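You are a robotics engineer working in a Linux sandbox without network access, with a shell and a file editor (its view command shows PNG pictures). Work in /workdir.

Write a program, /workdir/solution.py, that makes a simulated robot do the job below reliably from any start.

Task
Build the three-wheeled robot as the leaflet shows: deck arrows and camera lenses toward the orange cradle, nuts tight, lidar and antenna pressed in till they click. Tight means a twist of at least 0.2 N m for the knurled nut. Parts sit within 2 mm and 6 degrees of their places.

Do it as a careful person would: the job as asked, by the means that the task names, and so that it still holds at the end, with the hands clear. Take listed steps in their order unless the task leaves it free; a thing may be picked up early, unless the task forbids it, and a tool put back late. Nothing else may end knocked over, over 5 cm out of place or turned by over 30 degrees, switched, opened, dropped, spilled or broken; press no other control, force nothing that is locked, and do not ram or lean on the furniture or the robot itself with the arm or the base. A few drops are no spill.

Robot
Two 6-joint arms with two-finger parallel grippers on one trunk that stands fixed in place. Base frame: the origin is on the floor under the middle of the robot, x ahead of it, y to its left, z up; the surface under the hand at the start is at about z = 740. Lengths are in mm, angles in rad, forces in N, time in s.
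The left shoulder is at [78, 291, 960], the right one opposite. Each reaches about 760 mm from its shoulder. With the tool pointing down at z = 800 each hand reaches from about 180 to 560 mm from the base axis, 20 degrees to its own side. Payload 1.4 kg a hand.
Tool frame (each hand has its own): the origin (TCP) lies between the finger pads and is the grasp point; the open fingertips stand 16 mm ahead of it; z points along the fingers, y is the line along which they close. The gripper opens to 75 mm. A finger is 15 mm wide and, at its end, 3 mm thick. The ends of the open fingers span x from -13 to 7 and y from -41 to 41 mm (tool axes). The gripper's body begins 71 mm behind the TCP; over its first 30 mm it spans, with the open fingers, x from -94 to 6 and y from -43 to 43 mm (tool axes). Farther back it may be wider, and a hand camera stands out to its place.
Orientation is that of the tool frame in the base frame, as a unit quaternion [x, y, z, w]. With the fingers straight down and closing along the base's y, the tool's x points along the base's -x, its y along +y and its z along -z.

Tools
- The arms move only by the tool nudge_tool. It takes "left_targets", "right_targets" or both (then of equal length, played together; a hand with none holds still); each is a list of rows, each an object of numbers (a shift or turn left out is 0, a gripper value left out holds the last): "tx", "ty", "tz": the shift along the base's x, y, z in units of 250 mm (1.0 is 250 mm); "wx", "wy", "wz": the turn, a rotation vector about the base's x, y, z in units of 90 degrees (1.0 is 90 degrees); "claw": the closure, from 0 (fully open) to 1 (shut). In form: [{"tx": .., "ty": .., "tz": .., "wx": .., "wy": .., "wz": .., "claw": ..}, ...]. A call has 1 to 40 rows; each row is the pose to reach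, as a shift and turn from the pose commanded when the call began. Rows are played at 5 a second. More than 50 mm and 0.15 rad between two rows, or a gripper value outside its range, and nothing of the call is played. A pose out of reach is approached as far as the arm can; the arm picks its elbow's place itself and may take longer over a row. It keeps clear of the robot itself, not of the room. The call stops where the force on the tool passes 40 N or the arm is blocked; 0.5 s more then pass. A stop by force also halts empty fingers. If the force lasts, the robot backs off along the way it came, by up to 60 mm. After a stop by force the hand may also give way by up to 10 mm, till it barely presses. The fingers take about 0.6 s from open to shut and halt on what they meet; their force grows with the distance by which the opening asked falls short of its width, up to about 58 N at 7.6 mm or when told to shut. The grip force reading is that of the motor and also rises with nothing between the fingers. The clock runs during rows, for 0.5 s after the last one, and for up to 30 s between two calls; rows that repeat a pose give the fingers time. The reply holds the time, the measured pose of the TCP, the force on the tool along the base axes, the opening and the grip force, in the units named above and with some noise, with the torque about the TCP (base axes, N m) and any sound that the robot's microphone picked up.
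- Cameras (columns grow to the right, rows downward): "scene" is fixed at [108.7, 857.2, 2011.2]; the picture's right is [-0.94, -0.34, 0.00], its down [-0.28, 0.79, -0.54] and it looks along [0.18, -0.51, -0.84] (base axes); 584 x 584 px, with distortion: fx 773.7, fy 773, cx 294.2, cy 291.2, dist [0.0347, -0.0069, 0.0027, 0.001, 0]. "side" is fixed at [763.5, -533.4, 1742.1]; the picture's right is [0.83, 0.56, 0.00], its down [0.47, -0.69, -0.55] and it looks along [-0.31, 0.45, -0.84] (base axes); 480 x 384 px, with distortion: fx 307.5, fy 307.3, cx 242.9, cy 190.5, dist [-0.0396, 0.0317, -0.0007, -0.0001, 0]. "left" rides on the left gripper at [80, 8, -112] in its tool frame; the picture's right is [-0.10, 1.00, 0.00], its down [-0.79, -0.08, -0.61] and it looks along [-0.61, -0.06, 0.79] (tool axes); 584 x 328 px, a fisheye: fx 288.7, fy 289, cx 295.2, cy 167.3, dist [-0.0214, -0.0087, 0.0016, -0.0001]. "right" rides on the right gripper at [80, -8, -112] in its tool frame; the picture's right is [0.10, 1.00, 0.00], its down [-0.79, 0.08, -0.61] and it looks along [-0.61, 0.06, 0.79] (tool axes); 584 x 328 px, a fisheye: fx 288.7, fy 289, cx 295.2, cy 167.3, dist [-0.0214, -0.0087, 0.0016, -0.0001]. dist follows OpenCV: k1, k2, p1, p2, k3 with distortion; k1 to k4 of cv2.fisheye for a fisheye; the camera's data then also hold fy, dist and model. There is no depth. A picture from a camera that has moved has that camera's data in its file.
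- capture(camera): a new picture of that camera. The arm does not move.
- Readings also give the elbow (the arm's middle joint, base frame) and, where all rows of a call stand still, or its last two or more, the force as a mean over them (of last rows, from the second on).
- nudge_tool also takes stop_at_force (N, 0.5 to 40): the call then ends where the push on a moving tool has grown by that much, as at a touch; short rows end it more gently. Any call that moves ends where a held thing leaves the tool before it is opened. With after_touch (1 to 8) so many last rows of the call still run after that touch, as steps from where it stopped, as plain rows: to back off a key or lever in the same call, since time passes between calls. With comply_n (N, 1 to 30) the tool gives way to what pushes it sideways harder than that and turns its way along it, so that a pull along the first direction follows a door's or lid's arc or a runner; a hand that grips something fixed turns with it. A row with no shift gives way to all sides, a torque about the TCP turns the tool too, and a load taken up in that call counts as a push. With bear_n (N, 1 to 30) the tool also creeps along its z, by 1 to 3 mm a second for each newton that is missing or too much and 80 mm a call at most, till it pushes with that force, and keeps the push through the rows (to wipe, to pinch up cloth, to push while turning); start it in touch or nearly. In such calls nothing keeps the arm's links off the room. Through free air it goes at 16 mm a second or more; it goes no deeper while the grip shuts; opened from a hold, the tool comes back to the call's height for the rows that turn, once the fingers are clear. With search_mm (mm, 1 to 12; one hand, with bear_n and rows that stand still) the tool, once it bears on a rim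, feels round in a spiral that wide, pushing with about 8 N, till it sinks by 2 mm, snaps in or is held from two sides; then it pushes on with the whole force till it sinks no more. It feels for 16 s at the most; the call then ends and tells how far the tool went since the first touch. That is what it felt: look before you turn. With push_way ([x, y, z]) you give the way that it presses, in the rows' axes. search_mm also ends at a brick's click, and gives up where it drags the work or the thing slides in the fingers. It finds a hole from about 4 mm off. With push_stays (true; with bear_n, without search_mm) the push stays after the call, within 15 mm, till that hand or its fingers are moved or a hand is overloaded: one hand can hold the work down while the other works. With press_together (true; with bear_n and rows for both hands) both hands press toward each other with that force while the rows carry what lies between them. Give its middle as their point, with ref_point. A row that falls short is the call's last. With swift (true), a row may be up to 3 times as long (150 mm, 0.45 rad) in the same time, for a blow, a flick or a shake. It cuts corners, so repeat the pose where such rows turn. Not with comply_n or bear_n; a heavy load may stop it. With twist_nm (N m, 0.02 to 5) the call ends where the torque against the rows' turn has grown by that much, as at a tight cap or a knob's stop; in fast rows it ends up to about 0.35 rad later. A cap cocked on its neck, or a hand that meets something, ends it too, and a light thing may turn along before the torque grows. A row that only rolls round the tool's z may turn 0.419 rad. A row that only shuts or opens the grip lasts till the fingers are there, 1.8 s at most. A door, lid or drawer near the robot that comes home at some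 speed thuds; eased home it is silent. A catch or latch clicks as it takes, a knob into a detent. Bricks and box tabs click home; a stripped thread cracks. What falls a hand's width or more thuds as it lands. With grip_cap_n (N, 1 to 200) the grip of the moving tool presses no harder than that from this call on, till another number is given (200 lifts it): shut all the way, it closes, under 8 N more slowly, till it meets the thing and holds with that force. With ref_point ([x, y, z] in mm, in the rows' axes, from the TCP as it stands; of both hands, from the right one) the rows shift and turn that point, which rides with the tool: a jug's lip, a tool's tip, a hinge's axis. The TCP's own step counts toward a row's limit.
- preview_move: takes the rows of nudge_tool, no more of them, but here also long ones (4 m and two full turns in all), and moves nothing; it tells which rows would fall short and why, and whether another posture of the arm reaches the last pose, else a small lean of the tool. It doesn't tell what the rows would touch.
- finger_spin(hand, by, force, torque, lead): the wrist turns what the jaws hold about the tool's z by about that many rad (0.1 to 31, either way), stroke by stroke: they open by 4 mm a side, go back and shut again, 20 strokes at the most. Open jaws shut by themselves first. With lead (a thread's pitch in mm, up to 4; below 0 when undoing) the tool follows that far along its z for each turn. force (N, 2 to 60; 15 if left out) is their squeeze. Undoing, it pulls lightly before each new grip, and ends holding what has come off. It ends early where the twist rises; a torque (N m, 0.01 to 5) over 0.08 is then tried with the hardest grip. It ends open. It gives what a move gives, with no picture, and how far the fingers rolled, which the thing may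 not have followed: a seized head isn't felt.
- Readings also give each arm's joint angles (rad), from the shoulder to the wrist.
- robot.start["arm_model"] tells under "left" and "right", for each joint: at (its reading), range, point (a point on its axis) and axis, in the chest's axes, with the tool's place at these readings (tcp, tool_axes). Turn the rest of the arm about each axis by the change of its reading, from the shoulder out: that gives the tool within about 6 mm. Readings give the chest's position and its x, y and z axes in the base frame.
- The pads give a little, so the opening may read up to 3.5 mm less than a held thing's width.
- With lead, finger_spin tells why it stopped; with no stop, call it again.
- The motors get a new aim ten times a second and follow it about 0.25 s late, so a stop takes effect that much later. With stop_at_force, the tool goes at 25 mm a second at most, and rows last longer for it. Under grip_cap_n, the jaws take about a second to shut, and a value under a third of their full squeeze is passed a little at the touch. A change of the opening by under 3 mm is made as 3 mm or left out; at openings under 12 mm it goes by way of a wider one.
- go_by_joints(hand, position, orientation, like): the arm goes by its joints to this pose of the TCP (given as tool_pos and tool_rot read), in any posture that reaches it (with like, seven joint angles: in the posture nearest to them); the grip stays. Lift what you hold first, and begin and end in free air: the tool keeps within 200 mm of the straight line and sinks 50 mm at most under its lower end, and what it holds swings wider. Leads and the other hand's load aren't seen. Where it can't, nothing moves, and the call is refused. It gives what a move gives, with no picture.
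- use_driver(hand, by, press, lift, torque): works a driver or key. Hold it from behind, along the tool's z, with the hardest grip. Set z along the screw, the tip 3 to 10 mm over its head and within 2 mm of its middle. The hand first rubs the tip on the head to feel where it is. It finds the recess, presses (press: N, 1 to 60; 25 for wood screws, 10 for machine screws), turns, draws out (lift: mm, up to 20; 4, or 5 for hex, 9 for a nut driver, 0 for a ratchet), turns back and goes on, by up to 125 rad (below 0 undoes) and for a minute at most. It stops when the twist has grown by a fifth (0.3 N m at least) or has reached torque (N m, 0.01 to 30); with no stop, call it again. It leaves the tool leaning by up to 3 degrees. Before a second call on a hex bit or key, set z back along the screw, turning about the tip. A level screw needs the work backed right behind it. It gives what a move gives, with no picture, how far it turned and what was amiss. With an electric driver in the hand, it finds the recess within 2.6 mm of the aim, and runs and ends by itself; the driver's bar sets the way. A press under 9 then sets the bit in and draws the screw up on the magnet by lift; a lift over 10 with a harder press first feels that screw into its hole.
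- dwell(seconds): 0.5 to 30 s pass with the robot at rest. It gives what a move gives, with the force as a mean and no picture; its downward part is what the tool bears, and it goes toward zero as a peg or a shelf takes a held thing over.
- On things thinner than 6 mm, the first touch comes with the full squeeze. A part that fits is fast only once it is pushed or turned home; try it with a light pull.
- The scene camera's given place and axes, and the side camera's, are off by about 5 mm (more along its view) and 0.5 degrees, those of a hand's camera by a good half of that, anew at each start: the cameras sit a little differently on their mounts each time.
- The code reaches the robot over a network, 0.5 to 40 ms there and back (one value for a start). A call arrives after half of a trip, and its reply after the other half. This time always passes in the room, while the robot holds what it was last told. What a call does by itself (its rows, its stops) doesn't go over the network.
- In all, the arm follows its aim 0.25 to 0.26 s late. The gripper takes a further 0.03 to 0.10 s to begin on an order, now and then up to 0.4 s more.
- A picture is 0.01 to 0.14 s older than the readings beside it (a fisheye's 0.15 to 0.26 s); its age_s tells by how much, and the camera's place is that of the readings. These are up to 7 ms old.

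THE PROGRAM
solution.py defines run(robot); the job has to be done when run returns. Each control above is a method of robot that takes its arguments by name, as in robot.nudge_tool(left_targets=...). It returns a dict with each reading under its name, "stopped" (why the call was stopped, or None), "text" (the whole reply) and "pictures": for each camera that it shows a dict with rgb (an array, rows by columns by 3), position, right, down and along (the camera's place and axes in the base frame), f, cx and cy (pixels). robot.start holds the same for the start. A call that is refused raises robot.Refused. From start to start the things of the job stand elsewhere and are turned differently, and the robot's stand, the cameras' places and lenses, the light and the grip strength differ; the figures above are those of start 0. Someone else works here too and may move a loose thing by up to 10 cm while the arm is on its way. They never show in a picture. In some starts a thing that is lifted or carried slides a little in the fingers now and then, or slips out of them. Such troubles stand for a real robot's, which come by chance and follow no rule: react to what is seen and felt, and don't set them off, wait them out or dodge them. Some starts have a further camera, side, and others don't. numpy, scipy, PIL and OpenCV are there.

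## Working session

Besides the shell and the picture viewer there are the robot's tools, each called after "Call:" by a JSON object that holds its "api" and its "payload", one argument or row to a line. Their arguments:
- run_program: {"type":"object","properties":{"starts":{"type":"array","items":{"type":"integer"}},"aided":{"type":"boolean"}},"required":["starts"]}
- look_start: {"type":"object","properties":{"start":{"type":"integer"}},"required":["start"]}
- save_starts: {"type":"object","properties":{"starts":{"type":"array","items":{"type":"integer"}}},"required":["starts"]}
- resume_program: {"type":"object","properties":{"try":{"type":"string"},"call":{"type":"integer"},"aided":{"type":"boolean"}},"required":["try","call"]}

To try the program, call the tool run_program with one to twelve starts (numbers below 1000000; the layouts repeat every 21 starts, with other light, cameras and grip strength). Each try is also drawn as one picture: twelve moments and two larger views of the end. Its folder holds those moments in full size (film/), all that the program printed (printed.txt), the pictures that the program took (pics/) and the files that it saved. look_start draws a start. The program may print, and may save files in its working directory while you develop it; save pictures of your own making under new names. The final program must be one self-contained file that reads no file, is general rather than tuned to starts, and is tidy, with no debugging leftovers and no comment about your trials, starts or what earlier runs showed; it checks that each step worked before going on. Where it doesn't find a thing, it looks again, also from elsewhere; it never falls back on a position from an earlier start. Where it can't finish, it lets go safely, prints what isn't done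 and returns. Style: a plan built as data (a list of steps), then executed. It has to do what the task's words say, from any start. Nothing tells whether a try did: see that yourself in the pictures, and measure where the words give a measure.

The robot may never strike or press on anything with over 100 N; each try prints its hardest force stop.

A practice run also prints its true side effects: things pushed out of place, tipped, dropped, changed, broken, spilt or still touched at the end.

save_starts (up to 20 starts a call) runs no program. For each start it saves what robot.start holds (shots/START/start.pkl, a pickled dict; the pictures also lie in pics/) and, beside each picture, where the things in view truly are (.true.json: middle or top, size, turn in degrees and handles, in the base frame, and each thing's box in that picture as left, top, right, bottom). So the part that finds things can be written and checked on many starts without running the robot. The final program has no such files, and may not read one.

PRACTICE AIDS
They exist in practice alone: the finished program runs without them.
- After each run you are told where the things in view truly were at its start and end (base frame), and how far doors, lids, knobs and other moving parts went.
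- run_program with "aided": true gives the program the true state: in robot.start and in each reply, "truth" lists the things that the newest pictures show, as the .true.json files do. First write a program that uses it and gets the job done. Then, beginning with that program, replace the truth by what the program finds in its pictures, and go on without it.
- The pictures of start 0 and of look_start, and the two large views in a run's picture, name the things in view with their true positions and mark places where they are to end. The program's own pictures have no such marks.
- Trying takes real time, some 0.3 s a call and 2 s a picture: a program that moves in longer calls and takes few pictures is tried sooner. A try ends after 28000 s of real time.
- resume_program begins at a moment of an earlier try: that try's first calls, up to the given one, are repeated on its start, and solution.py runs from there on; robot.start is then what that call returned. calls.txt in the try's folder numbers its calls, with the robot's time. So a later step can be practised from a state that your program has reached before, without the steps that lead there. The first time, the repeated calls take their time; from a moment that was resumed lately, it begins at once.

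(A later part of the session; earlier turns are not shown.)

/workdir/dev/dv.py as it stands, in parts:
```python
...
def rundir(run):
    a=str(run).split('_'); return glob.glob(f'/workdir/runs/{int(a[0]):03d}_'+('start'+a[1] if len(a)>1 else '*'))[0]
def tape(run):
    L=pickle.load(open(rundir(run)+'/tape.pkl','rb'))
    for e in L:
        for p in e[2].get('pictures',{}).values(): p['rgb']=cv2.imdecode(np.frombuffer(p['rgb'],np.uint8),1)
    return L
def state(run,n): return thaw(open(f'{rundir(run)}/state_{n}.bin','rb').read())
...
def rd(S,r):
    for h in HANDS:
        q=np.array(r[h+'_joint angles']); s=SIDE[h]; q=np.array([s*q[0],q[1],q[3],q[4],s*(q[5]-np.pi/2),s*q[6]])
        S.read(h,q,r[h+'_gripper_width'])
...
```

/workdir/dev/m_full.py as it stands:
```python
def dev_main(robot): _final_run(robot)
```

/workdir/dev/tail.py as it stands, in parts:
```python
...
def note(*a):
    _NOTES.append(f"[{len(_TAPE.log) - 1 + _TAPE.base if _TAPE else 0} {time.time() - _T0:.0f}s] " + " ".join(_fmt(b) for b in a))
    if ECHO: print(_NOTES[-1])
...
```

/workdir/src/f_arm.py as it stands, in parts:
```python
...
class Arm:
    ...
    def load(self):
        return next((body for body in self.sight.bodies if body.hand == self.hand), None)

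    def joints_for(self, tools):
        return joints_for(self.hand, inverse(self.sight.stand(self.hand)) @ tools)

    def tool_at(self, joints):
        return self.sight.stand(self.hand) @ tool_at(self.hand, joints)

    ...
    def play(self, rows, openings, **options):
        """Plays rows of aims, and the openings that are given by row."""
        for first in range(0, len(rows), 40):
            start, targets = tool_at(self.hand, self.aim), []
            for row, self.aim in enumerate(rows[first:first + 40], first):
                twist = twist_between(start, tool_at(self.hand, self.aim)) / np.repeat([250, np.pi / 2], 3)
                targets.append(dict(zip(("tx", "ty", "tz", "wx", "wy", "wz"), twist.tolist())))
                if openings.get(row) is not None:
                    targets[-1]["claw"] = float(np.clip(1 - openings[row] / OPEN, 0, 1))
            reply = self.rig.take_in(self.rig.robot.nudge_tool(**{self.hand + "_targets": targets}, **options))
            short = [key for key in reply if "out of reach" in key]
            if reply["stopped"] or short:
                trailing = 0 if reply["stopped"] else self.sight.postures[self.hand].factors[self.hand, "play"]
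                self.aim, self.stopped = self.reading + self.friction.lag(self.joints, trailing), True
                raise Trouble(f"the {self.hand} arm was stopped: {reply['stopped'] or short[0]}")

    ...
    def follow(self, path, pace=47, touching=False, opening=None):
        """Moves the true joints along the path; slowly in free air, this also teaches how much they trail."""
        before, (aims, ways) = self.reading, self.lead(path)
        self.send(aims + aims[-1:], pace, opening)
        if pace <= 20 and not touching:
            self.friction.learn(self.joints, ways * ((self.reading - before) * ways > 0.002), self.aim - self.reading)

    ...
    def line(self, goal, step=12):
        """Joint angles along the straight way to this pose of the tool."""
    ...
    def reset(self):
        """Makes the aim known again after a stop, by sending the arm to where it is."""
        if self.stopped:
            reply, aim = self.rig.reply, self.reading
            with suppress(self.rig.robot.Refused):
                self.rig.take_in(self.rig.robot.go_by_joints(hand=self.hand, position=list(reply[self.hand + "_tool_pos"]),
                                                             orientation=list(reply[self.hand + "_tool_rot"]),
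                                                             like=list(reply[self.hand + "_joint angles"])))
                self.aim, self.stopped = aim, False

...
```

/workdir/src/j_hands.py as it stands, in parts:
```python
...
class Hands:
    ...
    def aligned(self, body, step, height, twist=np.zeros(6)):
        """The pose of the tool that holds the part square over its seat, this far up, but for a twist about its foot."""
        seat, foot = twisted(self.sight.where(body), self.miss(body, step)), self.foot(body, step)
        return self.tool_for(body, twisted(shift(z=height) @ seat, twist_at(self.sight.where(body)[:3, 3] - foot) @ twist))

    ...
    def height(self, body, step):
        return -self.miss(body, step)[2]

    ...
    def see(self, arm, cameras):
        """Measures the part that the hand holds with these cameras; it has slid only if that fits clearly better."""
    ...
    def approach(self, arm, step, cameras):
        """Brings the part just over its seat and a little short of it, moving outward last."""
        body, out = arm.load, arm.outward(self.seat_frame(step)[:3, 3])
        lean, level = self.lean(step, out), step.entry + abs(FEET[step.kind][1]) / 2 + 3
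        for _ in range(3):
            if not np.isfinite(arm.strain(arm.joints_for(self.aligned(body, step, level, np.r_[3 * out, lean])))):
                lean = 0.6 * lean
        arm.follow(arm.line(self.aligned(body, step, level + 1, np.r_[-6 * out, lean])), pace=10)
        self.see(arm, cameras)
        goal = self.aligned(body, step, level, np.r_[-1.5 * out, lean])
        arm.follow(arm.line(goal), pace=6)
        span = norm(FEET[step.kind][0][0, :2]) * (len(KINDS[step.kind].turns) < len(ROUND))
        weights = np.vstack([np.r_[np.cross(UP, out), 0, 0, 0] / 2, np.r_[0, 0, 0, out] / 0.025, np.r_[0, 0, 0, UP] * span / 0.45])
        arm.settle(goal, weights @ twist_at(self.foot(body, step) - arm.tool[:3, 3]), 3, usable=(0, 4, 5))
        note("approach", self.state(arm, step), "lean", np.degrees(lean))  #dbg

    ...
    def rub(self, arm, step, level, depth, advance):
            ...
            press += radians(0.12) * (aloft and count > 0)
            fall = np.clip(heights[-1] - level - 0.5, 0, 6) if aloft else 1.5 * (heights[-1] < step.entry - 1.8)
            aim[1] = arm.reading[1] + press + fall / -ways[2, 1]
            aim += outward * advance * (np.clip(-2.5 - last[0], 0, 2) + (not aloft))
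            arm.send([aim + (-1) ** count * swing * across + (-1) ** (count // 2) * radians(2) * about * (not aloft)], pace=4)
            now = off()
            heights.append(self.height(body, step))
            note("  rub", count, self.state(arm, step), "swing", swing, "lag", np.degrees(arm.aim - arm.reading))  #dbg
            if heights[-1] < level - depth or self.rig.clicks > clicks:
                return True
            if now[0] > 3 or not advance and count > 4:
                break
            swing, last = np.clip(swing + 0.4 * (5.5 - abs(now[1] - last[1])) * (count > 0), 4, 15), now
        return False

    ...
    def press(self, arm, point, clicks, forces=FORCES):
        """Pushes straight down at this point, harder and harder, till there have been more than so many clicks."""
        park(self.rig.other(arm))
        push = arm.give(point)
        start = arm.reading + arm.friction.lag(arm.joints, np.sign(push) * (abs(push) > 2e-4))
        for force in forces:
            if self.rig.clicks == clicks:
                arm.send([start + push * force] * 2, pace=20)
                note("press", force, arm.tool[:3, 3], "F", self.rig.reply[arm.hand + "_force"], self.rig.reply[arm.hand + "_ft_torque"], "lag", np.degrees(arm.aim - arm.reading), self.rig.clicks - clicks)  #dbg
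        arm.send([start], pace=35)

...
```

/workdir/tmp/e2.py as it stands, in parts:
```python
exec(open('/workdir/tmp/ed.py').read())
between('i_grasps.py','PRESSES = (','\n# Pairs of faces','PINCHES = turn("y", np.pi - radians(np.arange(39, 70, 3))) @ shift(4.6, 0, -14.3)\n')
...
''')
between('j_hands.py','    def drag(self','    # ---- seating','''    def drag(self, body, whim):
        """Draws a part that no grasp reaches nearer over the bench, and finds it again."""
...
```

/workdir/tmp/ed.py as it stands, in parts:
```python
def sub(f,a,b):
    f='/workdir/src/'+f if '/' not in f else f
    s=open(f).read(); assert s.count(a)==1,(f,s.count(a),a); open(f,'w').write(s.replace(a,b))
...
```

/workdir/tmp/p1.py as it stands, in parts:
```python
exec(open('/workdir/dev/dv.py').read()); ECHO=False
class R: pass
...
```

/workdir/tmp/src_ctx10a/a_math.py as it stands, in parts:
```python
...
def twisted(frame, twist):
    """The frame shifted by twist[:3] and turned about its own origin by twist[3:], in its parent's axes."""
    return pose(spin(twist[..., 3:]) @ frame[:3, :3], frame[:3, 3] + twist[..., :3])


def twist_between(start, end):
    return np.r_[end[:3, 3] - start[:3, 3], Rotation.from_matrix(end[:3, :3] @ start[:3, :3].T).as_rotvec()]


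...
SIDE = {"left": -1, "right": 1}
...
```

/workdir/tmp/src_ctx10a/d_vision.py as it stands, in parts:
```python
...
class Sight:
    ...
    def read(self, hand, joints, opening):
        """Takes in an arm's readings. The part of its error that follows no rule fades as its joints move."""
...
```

```bash
cd /workdir && cat > tmp/q3.py <<'EOF'
"""q3.py RUN hand base a-b : aims (rebuilt from rows) vs readings"""
exec(open('/workdir/dev/dv.py').read())
import pickle
run,h,base=sys.argv[1],sys.argv[2],int(sys.argv[3]); lo,hi=map(int,sys.argv[4].split('-'))
L=pickle.load(open(rundir(run)+'/tape.pkl','rb'))
def Q(r):
    q=np.array(r[h+'_joint angles']); s=SIDE[h]; return np.array([s*q[0],q[1],q[3],q[4],s*(q[5]-np.pi/2),s*q[6]])
aim=state(*sys.argv[5].split(':')).rig.arms[h].aim if len(sys.argv)>5 else Q(L[0][2])
T=tool_at(h,aim)
for i,(n,kw,r,dt) in enumerate(L):
    rows=kw.get(h+'_targets')
    if rows:
        t=rows[-1]; T=twisted(T,np.array([t[k] for k in ("tx","ty","tz","wx","wy","wz")])*np.repeat([250,np.pi/2],3))
    if lo<=i+base<=hi and n!='capture' and 'refused' not in r:
        q=Q(r); a=joints_for(h,T)
        print(i+base,n[:5],len(rows or []),'read',np.degrees(q).round(2),'lag',np.degrees(a-q).round(2),'pos',r[h+'_tool_pos'],'F',r[h+'_force'])
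EOF
python tmp/q3.py 034 right 61 252-268 031:61
```

```text
252 nudge 6 read [ 17.07  22.   153.9  -42.    18.12  21.77] lag [-0.43  1.03 -1.01 -0.9  -0.94  0.72] pos [394.4, -235.2, 770.7] F [-2.8, 0.4, 3.6]
253 nudge 1 read [ 17.07  22.   153.9  -42.    18.17  21.77] lag [-0.   -0.18 -0.09 -0.1   0.04  0.  ] pos [394.9, -235.3, 771.2] F [0.6, 1.1, -0.6]
254 nudge 2 read [ 17.19  21.89 153.78 -41.88  18.17  21.77] lag [-0.12 -0.06  0.02 -0.22  0.04  0.  ] pos [394.9, -234.8, 771.7] F [-0.2, 0.6, 0.5]
255 nudge 9 read [ 17.19   8.31 152.01 -26.3   18.17  21.72] lag [-0.11 -1.02 -1.2   0.15  0.07  0.07] pos [395.4, -234.6, 817.2] F [0.3, 0.6, -4.2]
256 dwell 0 read [ 17.19   8.19 151.89 -26.18  18.17  21.77] lag [-0.11 -0.9  -1.08  0.03  0.07  0.01] pos [395.0, -234.7, 817.0] F [0.6, 0.8, -3.7]
258 nudge 0 read [ 17.19   8.19 151.89 -26.18  18.17  21.72] lag [-0.11 -0.9  -1.08  0.03  0.07  0.07] pos [395.5, -234.5, 817.5] F [-0.4, 0.4, -3.2]
259 nudge 16 read [49.5  47.61 62.4  22.69 12.1  15.41] lag [-0.09  0.68  1.19 -1.91 -0.13 -0.64] pos [475.5, 150.9, 917.3] F [0.4, 0.9, 1.3]
260 dwell 0 read [49.5  47.61 62.51 22.4  12.22 15.3 ] lag [-0.09  0.68  1.08 -1.63 -0.25 -0.52] pos [476.0, 151.2, 917.1] F [0.3, 1.2, 1.0]
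262 nudge 0 read [49.5  47.61 62.62 22.4  12.22 15.18] lag [-0.09  0.68  0.96 -1.63 -0.25 -0.41] pos [475.9, 150.8, 916.4] F [1.2, 1.2, 1.1]
263 nudge 7 read [48.47 42.4  76.32 10.31 11.87 14.32] lag [-0.42 -2.65  1.08 -2.74 -0.63 -0.77] pos [476.3, 133.9, 907.0] F [3.5, 5.8, -0.4]
264 dwell 0 read [48.41 42.28 76.38 10.2  11.87 14.21] lag [-0.36 -2.54  1.02 -2.63 -0.63 -0.66] pos [476.4, 133.9, 906.9] F [4.2, 5.0, -0.3]
267 nudge 7 read [48.82 42.8  75.57 11.   11.87 14.38] lag [ 0.53  1.08 -2.12 -3.05 -0.71  1.21] pos [473.3, 136.9, 905.6] F [-6.5, -8.7, -1.8]
268 nudge 8 read [49.1  43.32 75.29 11.52 11.87 14.38] lag [ 0.57  1.34 -1.01  0.46 -0.12  0.01] pos [470.9, 138.2, 901.2] F [-3.7, -6.0, -0.3]
```

```bash
cd /workdir && cat tmp/pics.py; ls runs/034_start13/pics | tr '\n' ' '; grep -n "^\[26[1-8] " runs/034_start13/notes.txt | cut -c1-220
```

```text
# pics.py RUN scale cols idx... : pictures of a tape by call number (resumed runs: offset by base)
exec(open('/workdir/dev/dv.py').read())
import re
run=sys.argv[1]; sc=float(sys.argv[2]); cols=int(sys.argv[3]); L=tape(run)
base=int(re.match(r'\[(\d+)',open(rundir(run)+'/notes.txt').read())[1]); base=base if base>20 else 0
caps=[i+base for i,e in enumerate(L) if e[0]=='capture']
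want=[]
for a in sys.argv[4:]:
    lo,_,hi=a.partition('-'); want+=[c for c in caps if int(lo)<=c<=int(hi or lo)]
ims=[]
for c in want:
    cam=L[c-base][1]['camera']; im=L[c-base][2]['pictures'][cam]['rgb']
    im=cv2.resize((255*(im/255.)**.75).astype(np.uint8),None,fx=sc,fy=sc,interpolation=cv2.INTER_CUBIC); cv2.putText(im,f'{c} {cam}',(4,14),0,.5,(255,255,0),1); ims.append(im)
print(want); sheet(ims,cols)
077_side.json 077_side.png 081_left.json 081_left.png 084_left.json 084_left.png 104_left.json 104_left.png 108_left.json 108_left.png 111_right.json 111_right.png 115_right.json 115_right.png 133_right.json 133_right.png 136_right.json 136_right.png 140_left.json 140_left.png 143_left.json 143_left.png 151_left.json 151_left.png 154_left.json 154_left.png 159_left.json 159_left.png 160_right.json 160_right.png 177_left.json 177_left.png 178_right.json 178_right.png 182_left.json 182_left.png 185_left.json 185_left.png 194_left.json 194_left.png 203_left.json 203_left.png 212_left.json 212_left.png 221_left.json 221_left.png 230_left.json 230_left.png 239_left.json 239_left.png 249_left.json 249_left.png 273_left.json 273_left.png 277_right.json 277_right.png 280_right.json 280_right.png 283_right.json 283_right.png 286_right.json 286_right.png 290_right.json 290_right.png 298_right.json 298_right.png 302_right.json 302_right.png 307_right.json 307_right.png 308_left.json 308_left.png 315_right.json 315_right.png 316_left.json 316_left.png 321_left.json 321_left.png 324_left.json 324_left.png 327_left.json 327_left.png 330_left.json 330_left.png 335_right.json 335_right.png 338_right.json 338_right.png 344_right.json 344_right.png 347_right.json 347_right.png 352_right.json 352_right.png 353_left.json 353_left.png 360_right.json 360_right.png 361_left.json 361_left.png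 365_left.json 365_left.png 369_left.json 369_left.png 372_left.json 372_left.png 375_left.json 375_left.png 237:[261 337s]    fit right chassis 0.83 320 (3.45 5436.72) moved [-1.64 -2.82 -1.93 -0.14  0.37 -0.39] sd [1.59 1.85 1.34 0.28 0.23 0.22]
238:[261 337s]    fit right nut 0.83 43 (3.21 1684.27) moved [-0.26  0.26 -0.06 -0.17  0.27  0.32] sd [0.93 0.64 0.64 0.8  1.15 1.46]
239:[261 337s]   see (0.83) 0.20 0.83
240:[261 337s]    fit right nut 0.83 43 (3.22 1680.29) moved [-0.36  0.29 -0.05 -0.17  0.34  0.8 ] sd [2.82 1.71 2.62 2.82 4.44 2.07]
241:[261 337s]   see (0.83) 0.38 0.82
242:[261 337s]    fit right nut 0.83 39 (3.23 1672.66) moved [ 0.06  0.25 -0.12 -0.54  0.08  0.59] sd [ 8.47  4.95  7.42  9.22 15.76  3.32]
243:[261 337s]   see (0.83) 0.36 0.82
244:[265 349s]    fit right chassis 0.85 320 (3.94 8192.18) moved [-1.81  1.51 -0.22  0.08  0.13  0.1 ] sd [1.35 1.59 1.3  0.25 0.22 0.17]
245:[266 350s]    fit left chassis 0.78 320 (4.51 10855.87) moved [ 0.42 -0.07  0.59 -0.08 -0.05  0.07] sd [1.98 1.3  1.33 0.2  0.33 0.18]
246:[266 350s]    fit right nut 0.84 44 (3.33 1684.77) moved [ 0.05  0.27 -0.14  0.05 -0.09  0.2 ] sd [0.87 0.57 0.64 0.77 1.15 1.47]
247:[266 350s]    fit left nut 0.80 21 (0.40 232.06) moved [ 1.35  1.   -0.85 -0.11 -0.12  0.27] sd [0.7  0.5  0.5  0.41 0.45 1.46]
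248:[266 350s]   see (0.84 0.80) 1.55 0.77
249:[267 355s] approach [-8.67 -1.73 -2.86  1.11 -1.85  0.  ] lean [ 2.58 -2.81 -0.  ]
250:[268 359s]   rub 0 [-9.95  0.48 -7.21  0.58 -1.38  0.  ] swing 7 lag [ 0.58  1.36 -1.    0.46 -0.13 -0.01]
```

```bash
cd /workdir && python tmp/pics.py 034 1.3 2 261 265 266 306 307 308
```

```text
[261, 265, 266, 307, 308]
```

View /workdir/tmp/a.png

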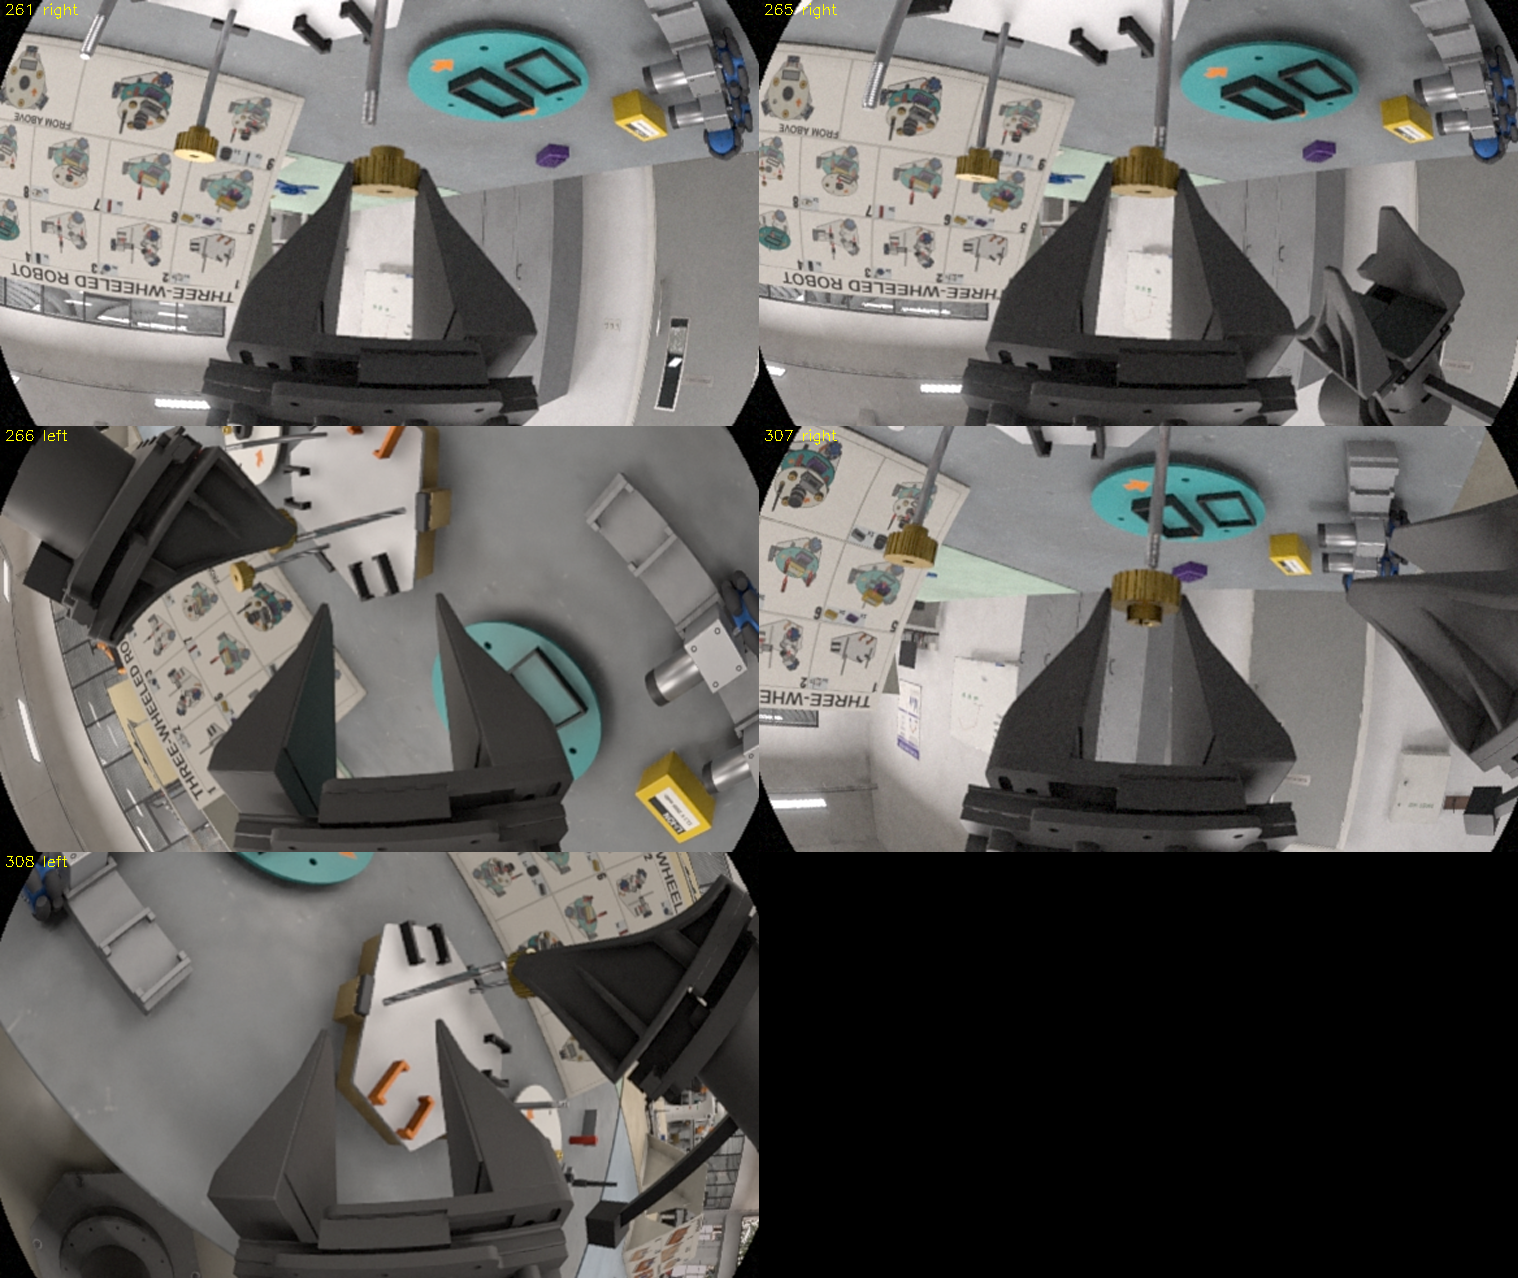

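```bash
cd /workdir && cat > tmp/q4.py <<'EOF'
"""q4.py RUN hand base a-b state : rows of aims"""
exec(open('/workdir/dev/dv.py').read())
import pickle
run,h,base=sys.argv[1],sys.argv[2],int(sys.argv[3]); lo,hi=map(int,sys.argv[4].split('-'))
L=pickle.load(open(rundir(run)+'/tape.pkl','rb'))
def Q(r):
    q=np.array(r[h+'_joint angles']); s=SIDE[h]; return np.array([s*q[0],q[1],q[3],q[4],s*(q[5]-np.pi/2),s*q[6]])
aim=state(*sys.argv[5].split(':')).rig.arms[h].aim if len(sys.argv)>5 else Q(L[0][2])
T=tool_at(h,aim)
for i,(n,kw,r,dt) in enumerate(L):
    rows=kw.get(h+'_targets')
    if rows:
        Ts=[twisted(T,np.array([t[k] for k in ("tx","ty","tz","wx","wy","wz")])*np.repeat([250,np.pi/2],3)) for t in rows]; T=Ts[-1]
        if lo<=i+base<=hi:
            for t in Ts: print('      ',np.degrees(joints_for(h,t)).round(2),t[:3,3].round(1))
    if lo<=i+base<=hi and n!='capture' and 'refused' not in r:
        q=Q(r); a=joints_for(h,T)
        print(i+base,n[:5],'t',r['t'],'read',np.degrees(q).round(2),'lag',np.degrees(a-q).round(2),'twist',twist_between(tool_at(h,q),T)*np.repeat([1,57.3],3),'F',r[h+'_force'],r[h+'_ft_torque'])
EOF
python tmp/q4.py 034 right 61 262-268 031:61; python - <<'EOF'
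exec(open('/workdir/dev/dv.py').read())
s=state('034',234)
for h,a in s.rig.arms.items(): print(h,a.friction.factors, np.sqrt(np.diag(a.friction.cov)), np.degrees(s.sight.belief.values[h,'zero']))
EOF
```

```text
262 nudge t 413.4 read [49.5  47.61 62.62 22.4  12.22 15.18] lag [-0.09  0.68  0.96 -1.63 -0.25 -0.41] twist [ 1.08  0.47 -9.65 -0.16 -0.03  0.36] F [1.2, 1.2, 1.1] [-0.03, 0.03, -0.08]
       [49.33 47.46 63.54 20.82 11.84 14.66] [478.1 150.9 915.6]
       [49.24 46.62 63.49 20.87 11.72 14.54] [479.  150.9 924.4]
       [49.16 45.79 63.45 20.92 11.6  14.42] [479.8 150.9 933.3]
       [48.79 43.98 67.17 17.5  11.49 14.18] [481.2 146.7 934.9]
       [48.43 42.18 70.89 14.09 11.39 13.95] [482.2 142.2 936.4]
       [48.05 39.75 77.39  7.57 11.24 13.55] [481.9 136.1 933.3]
       [48.05 39.75 77.39  7.57 11.24 13.55] [481.9 136.1 933.3]
263 nudge t 415.4 read [48.47 42.4  76.32 10.31 11.87 14.32] lag [-0.42 -2.65  1.08 -2.74 -0.63 -0.77] twist [ 6.16  2.18 27.03  2.96 -2.94  0.54] F [3.5, 5.8, -0.4] [-0.04, 0.08, -0.05]
264 dwell t 416.4 read [48.41 42.28 76.38 10.2  11.87 14.21] lag [-0.36 -2.54  1.02 -2.63 -0.63 -0.66] twist [ 5.54  2.5  25.96  2.9  -2.78  0.53] F [4.2, 5.0, -0.3] [-0.05, 0.06, -0.06]
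       [48.22 40.5  76.84  7.74 11.24 13.87] [481.4 138.6 929.1]
       [48.39 41.26 76.29  7.92 11.23 14.18] [480.8 141.  924.8]
       [48.56 42.01 75.73  8.09 11.23 14.5 ] [480.3 143.3 920.6]
       [48.72 42.77 75.18  8.26 11.23 14.82] [479.6 145.7 916.3]
       [49.04 43.32 74.31  8.11 11.19 15.2 ] [479.3 151.  917.3]
       [49.35 43.88 73.45  7.95 11.16 15.59] [479.  156.4 918.3]
       [49.35 43.88 73.45  7.95 11.16 15.59] [479.  156.4 918.3]
267 nudge t 418.6 read [48.82 42.8  75.57 11.   11.87 14.38] lag [ 0.53  1.08 -2.12 -3.05 -0.71  1.21] twist [ 5.41 19.42 12.74  4.18 -1.8   0.38] F [-6.5, -8.7, -1.8] [0.02, 0.01, 0.05]
       [49.39 43.97 73.55  8.46 11.23 15.44] [477.5 154.9 915. ]
       [49.43 44.07 73.65  8.96 11.31 15.29] [476.1 153.4 911.8]
       [49.47 44.17 73.76  9.46 11.38 15.14] [474.6 151.8 908.6]
       [49.51 44.27 73.86  9.97 11.45 14.99] [473.2 150.2 905.4]
       [49.55 44.36 73.96 10.47 11.53 14.84] [471.7 148.6 902.3]
       [49.59 44.46 74.07 10.97 11.6  14.69] [470.2 147.  899.2]
       [49.63 44.56 74.17 11.48 11.68 14.54] [468.6 145.4 896.1]
       [49.67 44.66 74.27 11.98 11.75 14.39] [467.1 143.7 893. ]
268 nudge t 420.8 read [49.1  43.32 75.29 11.52 11.87 14.38] lag [ 0.57  1.34 -1.01  0.46 -0.12  0.01] twist [-3.64  5.43 -7.85 -0.54  0.58  0.65] F [-3.7, -6.0, -0.3] [0.05, -0.06, -0.04]
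left [1.05 1.02 0.74 0.74 0.98 1.02 1.   0.91 0.59 0.3  1.18 1.   0.  ] [0.1  0.06 0.1  0.08 0.09 0.09 0.53 0.29 0.41 0.42 0.5  0.53 0.  ] [-0.02  0.76  0.17 -1.62 -0.13  0.99]
right [1.08 0.96 1.01 0.92 0.97 1.   1.   0.95 0.87 0.79 1.12 1.   0.  ] [0.14 0.09 0.13 0.11 0.1  0.15 0.51 0.37 0.46 0.44 0.49 0.51 0.  ] [ 0.45  0.02 -0.8   4.62  2.45 -0.45]
```

```bash
cd /workdir && for r in 027 028 029 030 031 032 033; do grep -h "=== STEP\|\] approach\|rub 0 \|missed\|TROUBLE" runs/${r}*/notes.txt | sed 's/  */ /g; s/swing.*//' | awk '/STEP/{printf "\n%s %s: ", $5,$6; next} {$1="";$2=""; printf "%s |", $0}' | cut -c1-420 | sed "s/^/$r /"; echo; done
```

```text
027 
027 0 drive:   approach [-2.32 1.27 3.32 3.22 3.95 0. ] lean [ 2.96 3.81 -0. ] |  rub 0 [-1.77 2.3 -0.01 3.3 4.13 0.09] |
027 1 drive:   TROUBLE the right arm was stopped: right hand out of reach, approached as far as the arm can |  approach [-1.15 0.1 5.37 2.01 4.41 -0.06] lean [ 1.86 4.45 -0. ] |  rub 0 [-3.24 2.91 -0.29 1.76 5.1 0.18] |
027 2 drive:   approach [-0.2 -0.38 6.92 4.88 0.66 -0.1 ] lean [ 4.79 0.59 -0. ] |  rub 0 [-2.48 2.29 -0.3 5.32 1.35 0.2 ] |
027 3 short:   approach [-0.38 1.27 4.29 -2.32 -4.24 -0. ] lean [-2.44 -4.1 0. ] |  rub 0 [-0.95 1.65 0.06 -2.04 -3.83 -0. ] |  TROUBLE the short spacer does not sit right |  TROUBLE the right arm was stopped: right hand out of reach, approached as far as the arm can |  TROUBLE the right arm was stopped: right hand out of reach, approached as far as the arm can |  approach [ 0.18 0.05 3.72 2.51 -4.6 -0. ] lean [ 2.34 -4.
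027 4 short:   approach [-2.48 0.07 3.89 3.41 -3.59 -0. ] lean [ 3.36 -3.39 -0. ] |  rub 0 [-1.76 2.59 -0.59 3.09 -3.32 -0. ] |
027 5 short:   TROUBLE the short spacer was not to be seen |  TROUBLE no hand gets hold of the short spacer |  TROUBLE no hand gets hold of the short spacer |  TROUBLE no hand gets hold of the short spacer |  TROUBLE no hand gets hold of the short spacer |  TROUBLE no hand gets hold of the short spacer |  TROUBLE no hand gets hold of the short spacer |  TROUBLE no hand gets hold of the short spacer |  TROUBLE no hand get

028 
028 0 drive:   approach [-1.79 0.05 5.77 3.21 3.79 0.11] lean [ 2.96 3.81 -0. ] |  rub 0 [-2.32 3.14 -0.17 3.57 4.23 0.41] |  TROUBLE the left arm was stopped: left hand out of reach, approached as far as the arm can |  TROUBLE the left arm was stopped: left hand out of reach, approached as far as the arm can |  TROUBLE the left arm was stopped: left hand out of reach, approached as far as the arm can |  TROUBLE the left

029 
029 0 drive:   approach [-1.34 -0.08 5.2 3. 3.75 -0.1 ] lean [ 2.96 3.81 -0. ] |  rub 0 [-0.42 1.4 -1.42 3.28 3.99 0.07] |
029 1 drive:   TROUBLE the left arm does not reach that far |  approach [-1.8 -1.59 5.6 1.78 4.58 -0.19] lean [ 1.84 4.46 -0. ] |  rub 0 [-2.11 1.29 1.74 1.9 4.78 0.01] |
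029 2 drive:   approach [-3.09 -0.38 6.05 4.92 0.79 0.04] lean [ 4.78 0.65 -0. ] |  rub 0 [-4.38 1.82 -0.79 5.37 1.5 0.27] |
029 3 short:   approach [-1.89 -1.55 1.78 -2.45 -4.22 0. ] lean [-2.38 -4.14 0. ] |  rub 0 [-3.88 0.26 -0.33 -2.13 -3.73 0. ] |
029 4 short:   approach [-1.41 1. 3.65 3.33 -3.53 -0. ] lean [ 3.35 -3.4 -0. ] |  rub 0 [-1.75 2.98 0.3 3.1 -3.18 -0. ] |
029 5 short:   approach [-2.46 0.08 2.74 2.35 -4.19 -0. ] lean [ 2.33 -4.17 -0. ] |  rub 0 [-2.52 1.23 0.42 2.02 -4.14 -0. ] |
029 6 lower:   approach [-2.34 -0.09 3.6 -0.01 1.21 -0.26] lean [ 0. 1.16 -0. ] |  rub 0 [-2.6 1.44 1.55 0.18 1.47 -0.09] |
029 7 computer:   approach [-0.87 -0.53 5.56 1.6 2.76 0.08] lean [ 1.64 2.79 -0. ] |  rub 0 [-1.4 1.62 0.43 1.94 3.12 0.29] |
029 8 battery:   approach [-2.25 -0.28 5.1 1.4 2.99 -0.16] lean [ 1.44 2.94 -0. ] |  rub 0 [-1.61 1.76 -0.04 1.7 3.37 0.09] |  rub 0 [ -0.35 1.9 -10.2 -0.06 -0.23 0.09] |  TROUBLE the battery does not sit right |  TROUBLE the battery does not sit right |  TROUBLE the battery does not sit right |
029 9 long:   approach [-1.53 0.38 5.47 2.75 -4.42 -0. ] lean [ 2.37 -4.14 -0. ] |  rub 0 [-2.29 0.84 0.76 2.34 -3.93 -0. ] |
029 10 long:   approach [-2.29 0.88 1.78 3.39 -3.34 -0. ] lean [ 3.37 -3.38 -0. ] |  rub 0 [-1.24 2.38 0.07 3.27 -3.31 -0. ] |
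029 11 long:   approach [-3.13 -1.78 2.56 2.16 -3.99 -0. ] lean [ 2.38 -4.14 -0. ] |  rub 0 [-3.15 -0.6 1.99 1.69 -4.2 -0. ] |
029 12 upper:   approach [-1.7 0.74 2.81 0.12 1.1 0.23] lean [ 0. 1.16 -0. ] |  rub 0 [-0.87 2.29 -1.97 -0.16 1.39 0.35] |
029 13 nut:   approach [-1.51 0.39 0.6 1.96 -3.13 -0. ] lean [ 1.91 -3.31 -0. ] |  rub 0 [-1.31 2.58 -0.1 1.99 -3.13 -0. ] |  TROUBLE the right arm was stopped: right hand out of reach, approached as far as the arm can |  approach [-0.27 -0.62 4.97 2.08 -3.72 0. ] lean [ 1.88 -3.33 -0. ] |  rub 0 [-0.43 0.46 4.47 1.98 -3.61 0. ] |  missed [ 2.09 -3.41 4.79 -0.95 -1.65 0. ] |  approach [-0.67 -0.58 4.06 1.83 -3.42 0. ] le


031 
031 13 :   approach [-0.61 1.17 4.14 -1.36 -3.9 0. ] lean [-1.01 -3.69 0. ] |  rub 0 [-2.32 1.94 -0.96 -0.97 -3.23 0. ] |  TROUBLE the left arm was stopped: stopped in row 35 (left hand): the held thing left the tool; the commanded pose is now the measured one |  TROUBLE the nut is not on its stud |
031 checkpoint(eyes) : 

032 
032 13 :   approach [-1.15 0.63 4.41 -1.09 -3.97 0. ] lean [-1. -3.69 0. ] |  rub 0 [-2.67 0.33 -0.71 -0.93 -3.13 0. ] |
032 checkpoint(eyes) : 

033 
033 13 :   approach [-1.07 -0.4 4.73 -1.26 -3.78 0. ] lean [-1. -3.69 0. ] |  rub 0 [-2.09 0.59 -0.05 -0.99 -3.22 0. ] |  TROUBLE the left arm was stopped: left hand out of reach, approached as far as the arm can |  TROUBLE the left arm was stopped: left hand out of reach, approached as far as the arm can |
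033 checkpoint(eyes) : 
```

```bash
cd /workdir && for r in 027 028 029 030 031 032 033 034; do grep -h "=== STEP\|  rub \|missed\|\] down\|\] verify" runs/${r}*/notes.txt | sed 's/  */ /g; s/swing.*//' | awk '/STEP/{k=$5" "$6; next} / rub /{last=$0; next} {if(last!="") print k, last, $3; last=""}' | cut -c1-120 | sed "s/^/$r /"; done
```

```text
027 0 drive [90 197s] rub 7 [-0.15 -1.3 -5.96 3.9 3.89 -0.7 ]  down
027 1 drive [188 389s] rub 7 [-0.6 -1.35 -6.77 2.03 5.63 -0.51]  down
027 2 drive [230 481s] rub 12 [-0.12 1.82 -9.18 5.2 2.52 0.48]  down
027 3 short [261 540s] rub 3 [-0.41 -1.81 -4. -1.78 -3.34 -0. ]  down
027 3 short [397 777s] rub 0 [-0.45 1.25 -4.65 1.94 -3.92 -0. ]  down
027 3 short [404 802s] rub 5 [ 0.89 -1.41 -71.32 0.41 -0.4 -0. ]  down
027 3 short [411 822s] rub 5 [ 1. -0.75 -71.13 0.58 -0.33 0. ]  down
027 3 short [418 838s] rub 5 [ 1.04 -0.78 -71.42 0.47 -0.29 0. ]  verify
027 4 short [449 900s] rub 2 [-1.56 1.66 -4.61 2.89 -3.09 -0. ]  down
029 0 drive [84 186s] rub 1 [-1.12 -0.97 -7.13 3.56 4.29 -0.22]  down
029 1 drive [161 349s] rub 8 [-1.26 1.77 -5.7 2.01 5.18 0.02]  down
029 2 drive [199 430s] rub 9 [ 0.85 -1.88 -5.52 5.8 1.01 -0.52]  down
029 3 short [239 488s] rub 5 [-0.7 -2.68 -7.3 -1.58 -3.52 0. ]  down
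029 4 short [277 572s] rub 6 [-0.13 2.71 -6.74 2.64 -2.98 -0. ]  down
029 5 short [315 668s] rub 5 [-0.55 -2.96 -5.4 2.28 -3.37 -0. ]  down
029 6 lower [349 754s] rub 4 [-0.22 1.27 -9.77 0.49 2.14 0.48]  down
029 7 computer [385 845s] rub 2 [-2.01 1.09 -4.6 2.25 3.47 0.22]  down
029 8 battery [424 958s] rub 6 [-0.86 2.02 -8.47 1.66 4.05 0.27]  down
029 8 battery [426 976s] rub 0 [ -0.35 1.9 -10.2 -0.06 -0.23 0.09]  verify
029 9 long [543 1231s] rub 3 [-0.65 -2.29 -6.3 2.01 -3.62 -0. ]  down
029 10 long [576 1322s] rub 2 [-0.73 2.38 -7.18 2.88 -2.94 -0. ]  down
029 11 long [614 1463s] rub 10 [ 0.87 1.5 -2.99 1.63 -3.34 -0. ]  down
029 12 upper [643 1567s] rub 1 [-0.91 -0.69 -5.97 -0.48 1.63 0.5 ]  down
029 13 nut [676 1686s] rub 3 [ 0.18 -1.6 -6.65 1.57 -2.67 -0. ]  verify
029 13 nut [787 2759s] rub 16 [ 3.36 -0.81 4.44 1.1 -4.13 0. ]  missed
029 13 nut [816 3030s] rub 15 [ 3.18 -5.2 4.3 1.66 -3.58 0. ]  missed
029 13 nut [844 3275s] rub 15 [ 3.11 -4.25 3.72 2.27 -3.63 0.01]  missed
029 13 nut [876 3609s] rub 19 [ 3.36 -2.65 4.47 1.84 -3.33 0.01]  missed
029 13 nut [956 4145s] rub 20 [ 4.03 1.56 3.29 -2.38 -3.13 0. ]  missed
029 13 nut [985 4403s] rub 16 [ 3.2 10.06 3.53 -1.75 -3.42 0. ]  missed
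029 13 nut [1016 4689s] rub 18 [ 3.93 5.17 3.88 -2.03 -3.48 0. ]  missed
029 13 nut [1046 4926s] rub 17 [ 3.45 -9.37 3.46 -1.9 -3.47 0. ]  missed
029 13 nut [1106 5186s] rub 14 [ 3.04 3.17 2.14 2.49 -3.37 0. ]  missed
029 13 nut [1133 5362s] rub 14 [ 3.01 0.58 2.85 2.05 -3.51 0. ]  missed
029 13 nut [1159 5543s] rub 13 [ 3.29 -6.87 3.11 1.89 -3.81 0. ]  missed
029 13 nut [1182 5705s] rub 10 [ 3.9 5.89 3.5 2.29 -3.83 -0. ]  missed
029 13 nut [1245 6129s] rub 19 [ 4.38 -5.54 4.59 1.92 -3.52 -0. ]  missed
029 13 nut [1272 6411s] rub 14 [ 3.21 10.18 3.98 1.89 -3.24 -0. ]  missed
029 13 nut [1300 6675s] rub 15 [ 3.49 -9.69 4.3 1.8 -3.4 -0. ]  missed
029 13 nut [1329 6952s] rub 16 [ 4.11 2.47 5.38 1.99 -3.52 -0. ]  missed
029 13 nut [1390 7349s] rub 16 [ 3.8 2.13 3.62 1.92 -2.42 -0. ]  missed
029 13 nut [1415 7601s] rub 12 [ 3.87 7.13 3.67 2.5 -3.64 -0.01]  missed
029 13 nut [1440 7806s] rub 12 [ 3.52 2.38 3.16 2.61 -2.99 -0. ]  missed
029 13 nut [1471 8135s] rub 18 [ 4.19 4.58 3.88 2.74 -3.29 -0.01]  missed
029 13 nut [1530 8513s] rub 15 [ 4.08 -5.19 3.95 2.56 -2.94 -0. ]  missed
029 13 nut [1556 8719s] rub 13 [ 3.39 -3.03 4.29 2.56 -3.29 -0. ]  missed
029 13 nut [1578 8933s] rub 9 [ 4.96 -4.43 3.71 3.02 -3.38 -0. ]  missed
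029 13 nut [1602 9152s] rub 11 [ 3.01 -2.91 3.87 2.53 -3.35 -0.01]  missed
029 13 nut [1663 9506s] rub 14 [ 3.33 3.85 4.78 -2.27 -3.06 -0. ]  missed
029 13 nut [1691 9790s] rub 15 [ 3.08 -0.2 4.87 -1.95 -3.28 -0. ]  missed
029 13 nut [1719 10076s] rub 15 [ 3.45 1.29 5.13 -1.93 -3.3 -0. ]  missed
029 13 nut [1749 10405s] rub 17 [ 3.03 -2.42 4.75 -2.13 -3.09 -0. ]  missed
029 13 nut [1811 10710s] rub 16 [ 3.49 0.42 5.08 1.56 -4.09 -0.01]  missed
029 13 nut [1842 10949s] rub 18 [ 4.33 5.76 5.52 1.94 -4.22 -0.01]  missed
029 13 nut [1874 11216s] rub 19 [ 3.39 -4.86 5.14 1.8 -3.89 -0.01]  missed
029 13 nut [1906 11455s] rub 19 [ 3.32 -7.29 5.22 1.6 -3.84 -0.01]  missed
029 13 nut [1965 11778s] rub 13 [ 3.21 -5.94 4.77 -1.71 -3.47 -0. ]  missed
029 13 nut [1993 12053s] rub 15 [ 3.1 2.59 5.22 -2.23 -3.09 -0. ]  missed
029 13 nut [2021 12313s] rub 14 [ 3.06 11.58 5.35 -2.3 -2.87 -0. ]  missed
029 13 nut [2045 12515s] rub 11 [ 3.15 -1.18 5.21 -1.76 -3.71 -0. ]  missed
029 13 nut [2109 12942s] rub 19 [ 4.07 -3. 3.67 -2.22 -3.43 0. ]  missed
029 13 nut [2141 13249s] rub 19 [ 3.47 0.46 3.86 -1.8 -3.45 0. ]  missed
029 13 nut [2172 13489s] rub 17 [ 4.44 -3.98 3.69 -1.75 -3.29 -0. ]  missed
029 13 nut [2203 13748s] rub 18 [ 3.02 4.03 4.01 -2.01 -3.37 -0. ]  missed
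029 13 nut [2259 13972s] rub 11 [ 3.73 -5.72 4.02 -1.49 -4.2 -0. ]  missed
029 13 nut [2287 14183s] rub 15 [ 3.43 -0.45 4.01 -1.44 -3.77 -0. ]  missed
029 13 nut [2314 14397s] rub 14 [ 3.36 5.57 3.81 -2.56 -2.87 0. ]  missed
029 13 nut [2346 14671s] rub 19 [ 3.65 2.44 3.73 -1.05 -3.74 -0. ]  missed
029 13 nut [2405 14905s] rub 11 [ 3.24 -6.37 4.03 -2.06 -3.71 0. ]  missed
029 13 nut [2438 15164s] rub 20 [ 4.63 1.73 3.61 -2.7 -2.75 0. ]  missed
029 13 nut [2467 15387s] rub 16 [ 4.56 5.7 4.03 -1.74 -3.4 -0. ]  missed
029 13 nut [2499 15635s] rub 19 [ 3.23 4.38 4.13 -1.79 -3.25 -0. ]  missed
029 13 nut [2559 15883s] rub 14 [ 3.07 1.36 3.79 2.76 -3.01 -0.01]  missed
029 13 nut [2588 16094s] rub 16 [ 4.34 5.09 4.09 2.77 -3.31 -0.01]  missed
029 13 nut [2615 16260s] rub 14 [ 4.19 -0.88 4.19 2.69 -3.14 -0.01]  missed
029 13 nut [2640 16386s] rub 12 [ 4.09 8.98 4.39 2.87 -3.62 -0.01]  missed
029 13 nut [2700 16617s] rub 15 [ 4.07 -2.9 4.7 1.79 -4.3 -0.01]  missed
029 13 nut [2729 16796s] rub 16 [ 3.05 -3.68 5.18 1.71 -3.97 -0.01]  missed
029 13 nut [2759 16977s] rub 17 [ 4.49 -4.96 4.72 2.46 -3.72 -0.01]  missed
029 13 nut [2792 17202s] rub 20 [ 3.13 -0.3 4.4 1.86 -3.68 -0.01]  missed
031 13  [176 301s] rub 7 [-0.36 -0.88 -5.21 -0.89 -2.97 0. ]  verify
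032 13  [90 107s] rub 5 [-0.62 -1.36 -5.64 -0.84 -2.87 0. ]  verify
033 13  [90 53s] rub 5 [-0.82 -0.27 -7.34 -0.82 -2.71 0. ]  verify
034 13  [141 106s] rub 8 [ 0.13 3. -6.78 -0.78 -2.63 0. ]  verify
034 14  [268 359s] rub 0 [-9.95 0.48 -7.21 0.58 -1.38 0. ]  verify
034 14  [310 468s] rub 0 [-5.63 1.92 -5.58 1.5 -1.85 -0. ]  verify
```

```bash
cd /workdir && cp -r src tmp/src_ctx11a && python - <<'EOF'
exec(open('/workdir/tmp/ed.py').read())
f='j_hands.py'
sub(f,'''        arm.follow(arm.line(self.aligned(body, step, level + 1, np.r_[-6 * out, lean])), pace=10)
        self.see(arm, cameras)''','''        for _ in range(3):
            arm.follow(arm.line(self.aligned(body, step, level + 5, np.r_[-5 * out, lean])), pace=10)
            note("hover", self.state(arm, step))  #dbg
            if self.height(body, step) > level:
                break
        self.see(arm, cameras)''')
sub(f,'''            if heights[-1] < level - depth or self.rig.clicks > clicks:
                return True''','''            if heights[-1] < level - depth or self.rig.clicks > clicks:
                return norm(now) < 5''')
EOF
python dev/build.py dev/m_full.py TIME_CAP=6600
```

```text
built 2622 lines
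```

Call:
{"api": "run_program", "payload": {
  "starts": [95]
}}

```text
start 95: the program ran to its end; ended at 1793 s after 1065 calls; force stops 0; side effects: none; picture: runs/035_start95/film.png
truly, at the start (base frame, mm): drive unit middle [291.0, 340.0, 771.0], turned 180.0 degrees; drive unit middle [266.0, 450.0, 761.0], turned -122.0 degrees; drive unit middle [238.0, -81.0, 761.0], turned 91.0 degrees; short spacer middle [276.0, -499.0, 755.0], turned -147.0 degrees; short spacer middle [219.0, 136.0, 755.0], turned -60.0 degrees; short spacer middle [272.0, -258.0, 755.0], turned 172.0 degrees; long spacer middle [349.0, -390.0, 765.0], turned -138.0 degrees; long spacer middle [238.0, -505.0, 765.0], turned 133.0 degrees; long spacer middle [314.0, -393.0, 765.0], turned -81.0 degrees; lower deck middle [470.0, 215.0, 760.0], turned -90.0 degrees; upper deck middle [470.0, -255.0, 761.0], turned -90.0 degrees; robot battery middle [430.0, 417.0, 755.0], turned -75.0 degrees; robot computer middle [611.0, 296.0, 751.0], turned 11.0 degrees; stereo camera middle [313.0, -193.0, 754.0], turned -166.0 degrees; knurled nut middle [336.0, -263.0, 748.0], turned 121.0 degrees; knurled nut middle [319.0, -344.0, 748.0], turned 90.0 degrees
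truly, at the end (base frame, mm): drive unit middle [464.0, -82.0, 785.0], turned -57.0 degrees; drive unit middle [459.0, 44.0, 785.0], turned 62.0 degrees; drive unit middle [352.0, -23.0, 785.0], turned -178.0 degrees; short spacer middle [395.0, -79.0, 785.0], turned -140.0 degrees; short spacer middle [491.0, -18.0, 785.0], turned -117.0 degrees; short spacer middle [390.0, 36.0, 785.0], turned -51.0 degrees; long spacer middle [491.0, -17.0, 829.0], turned 9.0 degrees; long spacer middle [395.0, -78.0, 829.0], turned 177.0 degrees; long spacer middle [390.0, 36.0, 829.0], turned 65.0 degrees; lower deck middle [425.0, -20.0, 809.0], turned -88.0 degrees; upper deck middle [425.0, -20.0, 863.0], turned -88.0 degrees; robot battery middle [433.0, -19.0, 819.0], turned -88.0 degrees; robot computer middle [373.0, -22.0, 815.0], turned -88.0 degrees; stereo camera middle [367.0, -22.0, 872.0], turned -87.0 degrees; knurled nut middle [390.0, 36.0, 867.0], turned 101.0 degrees; knurled nut middle [394.0, -78.0, 867.0], turned 103.0 degrees
Trying again: the right arm does not reach that far.
Trying again: the right arm was stopped: right hand out of reach, approached as far as the arm can.
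The robot is built.
calls 1065 pics 215 real 3833s in calls 3666s
```

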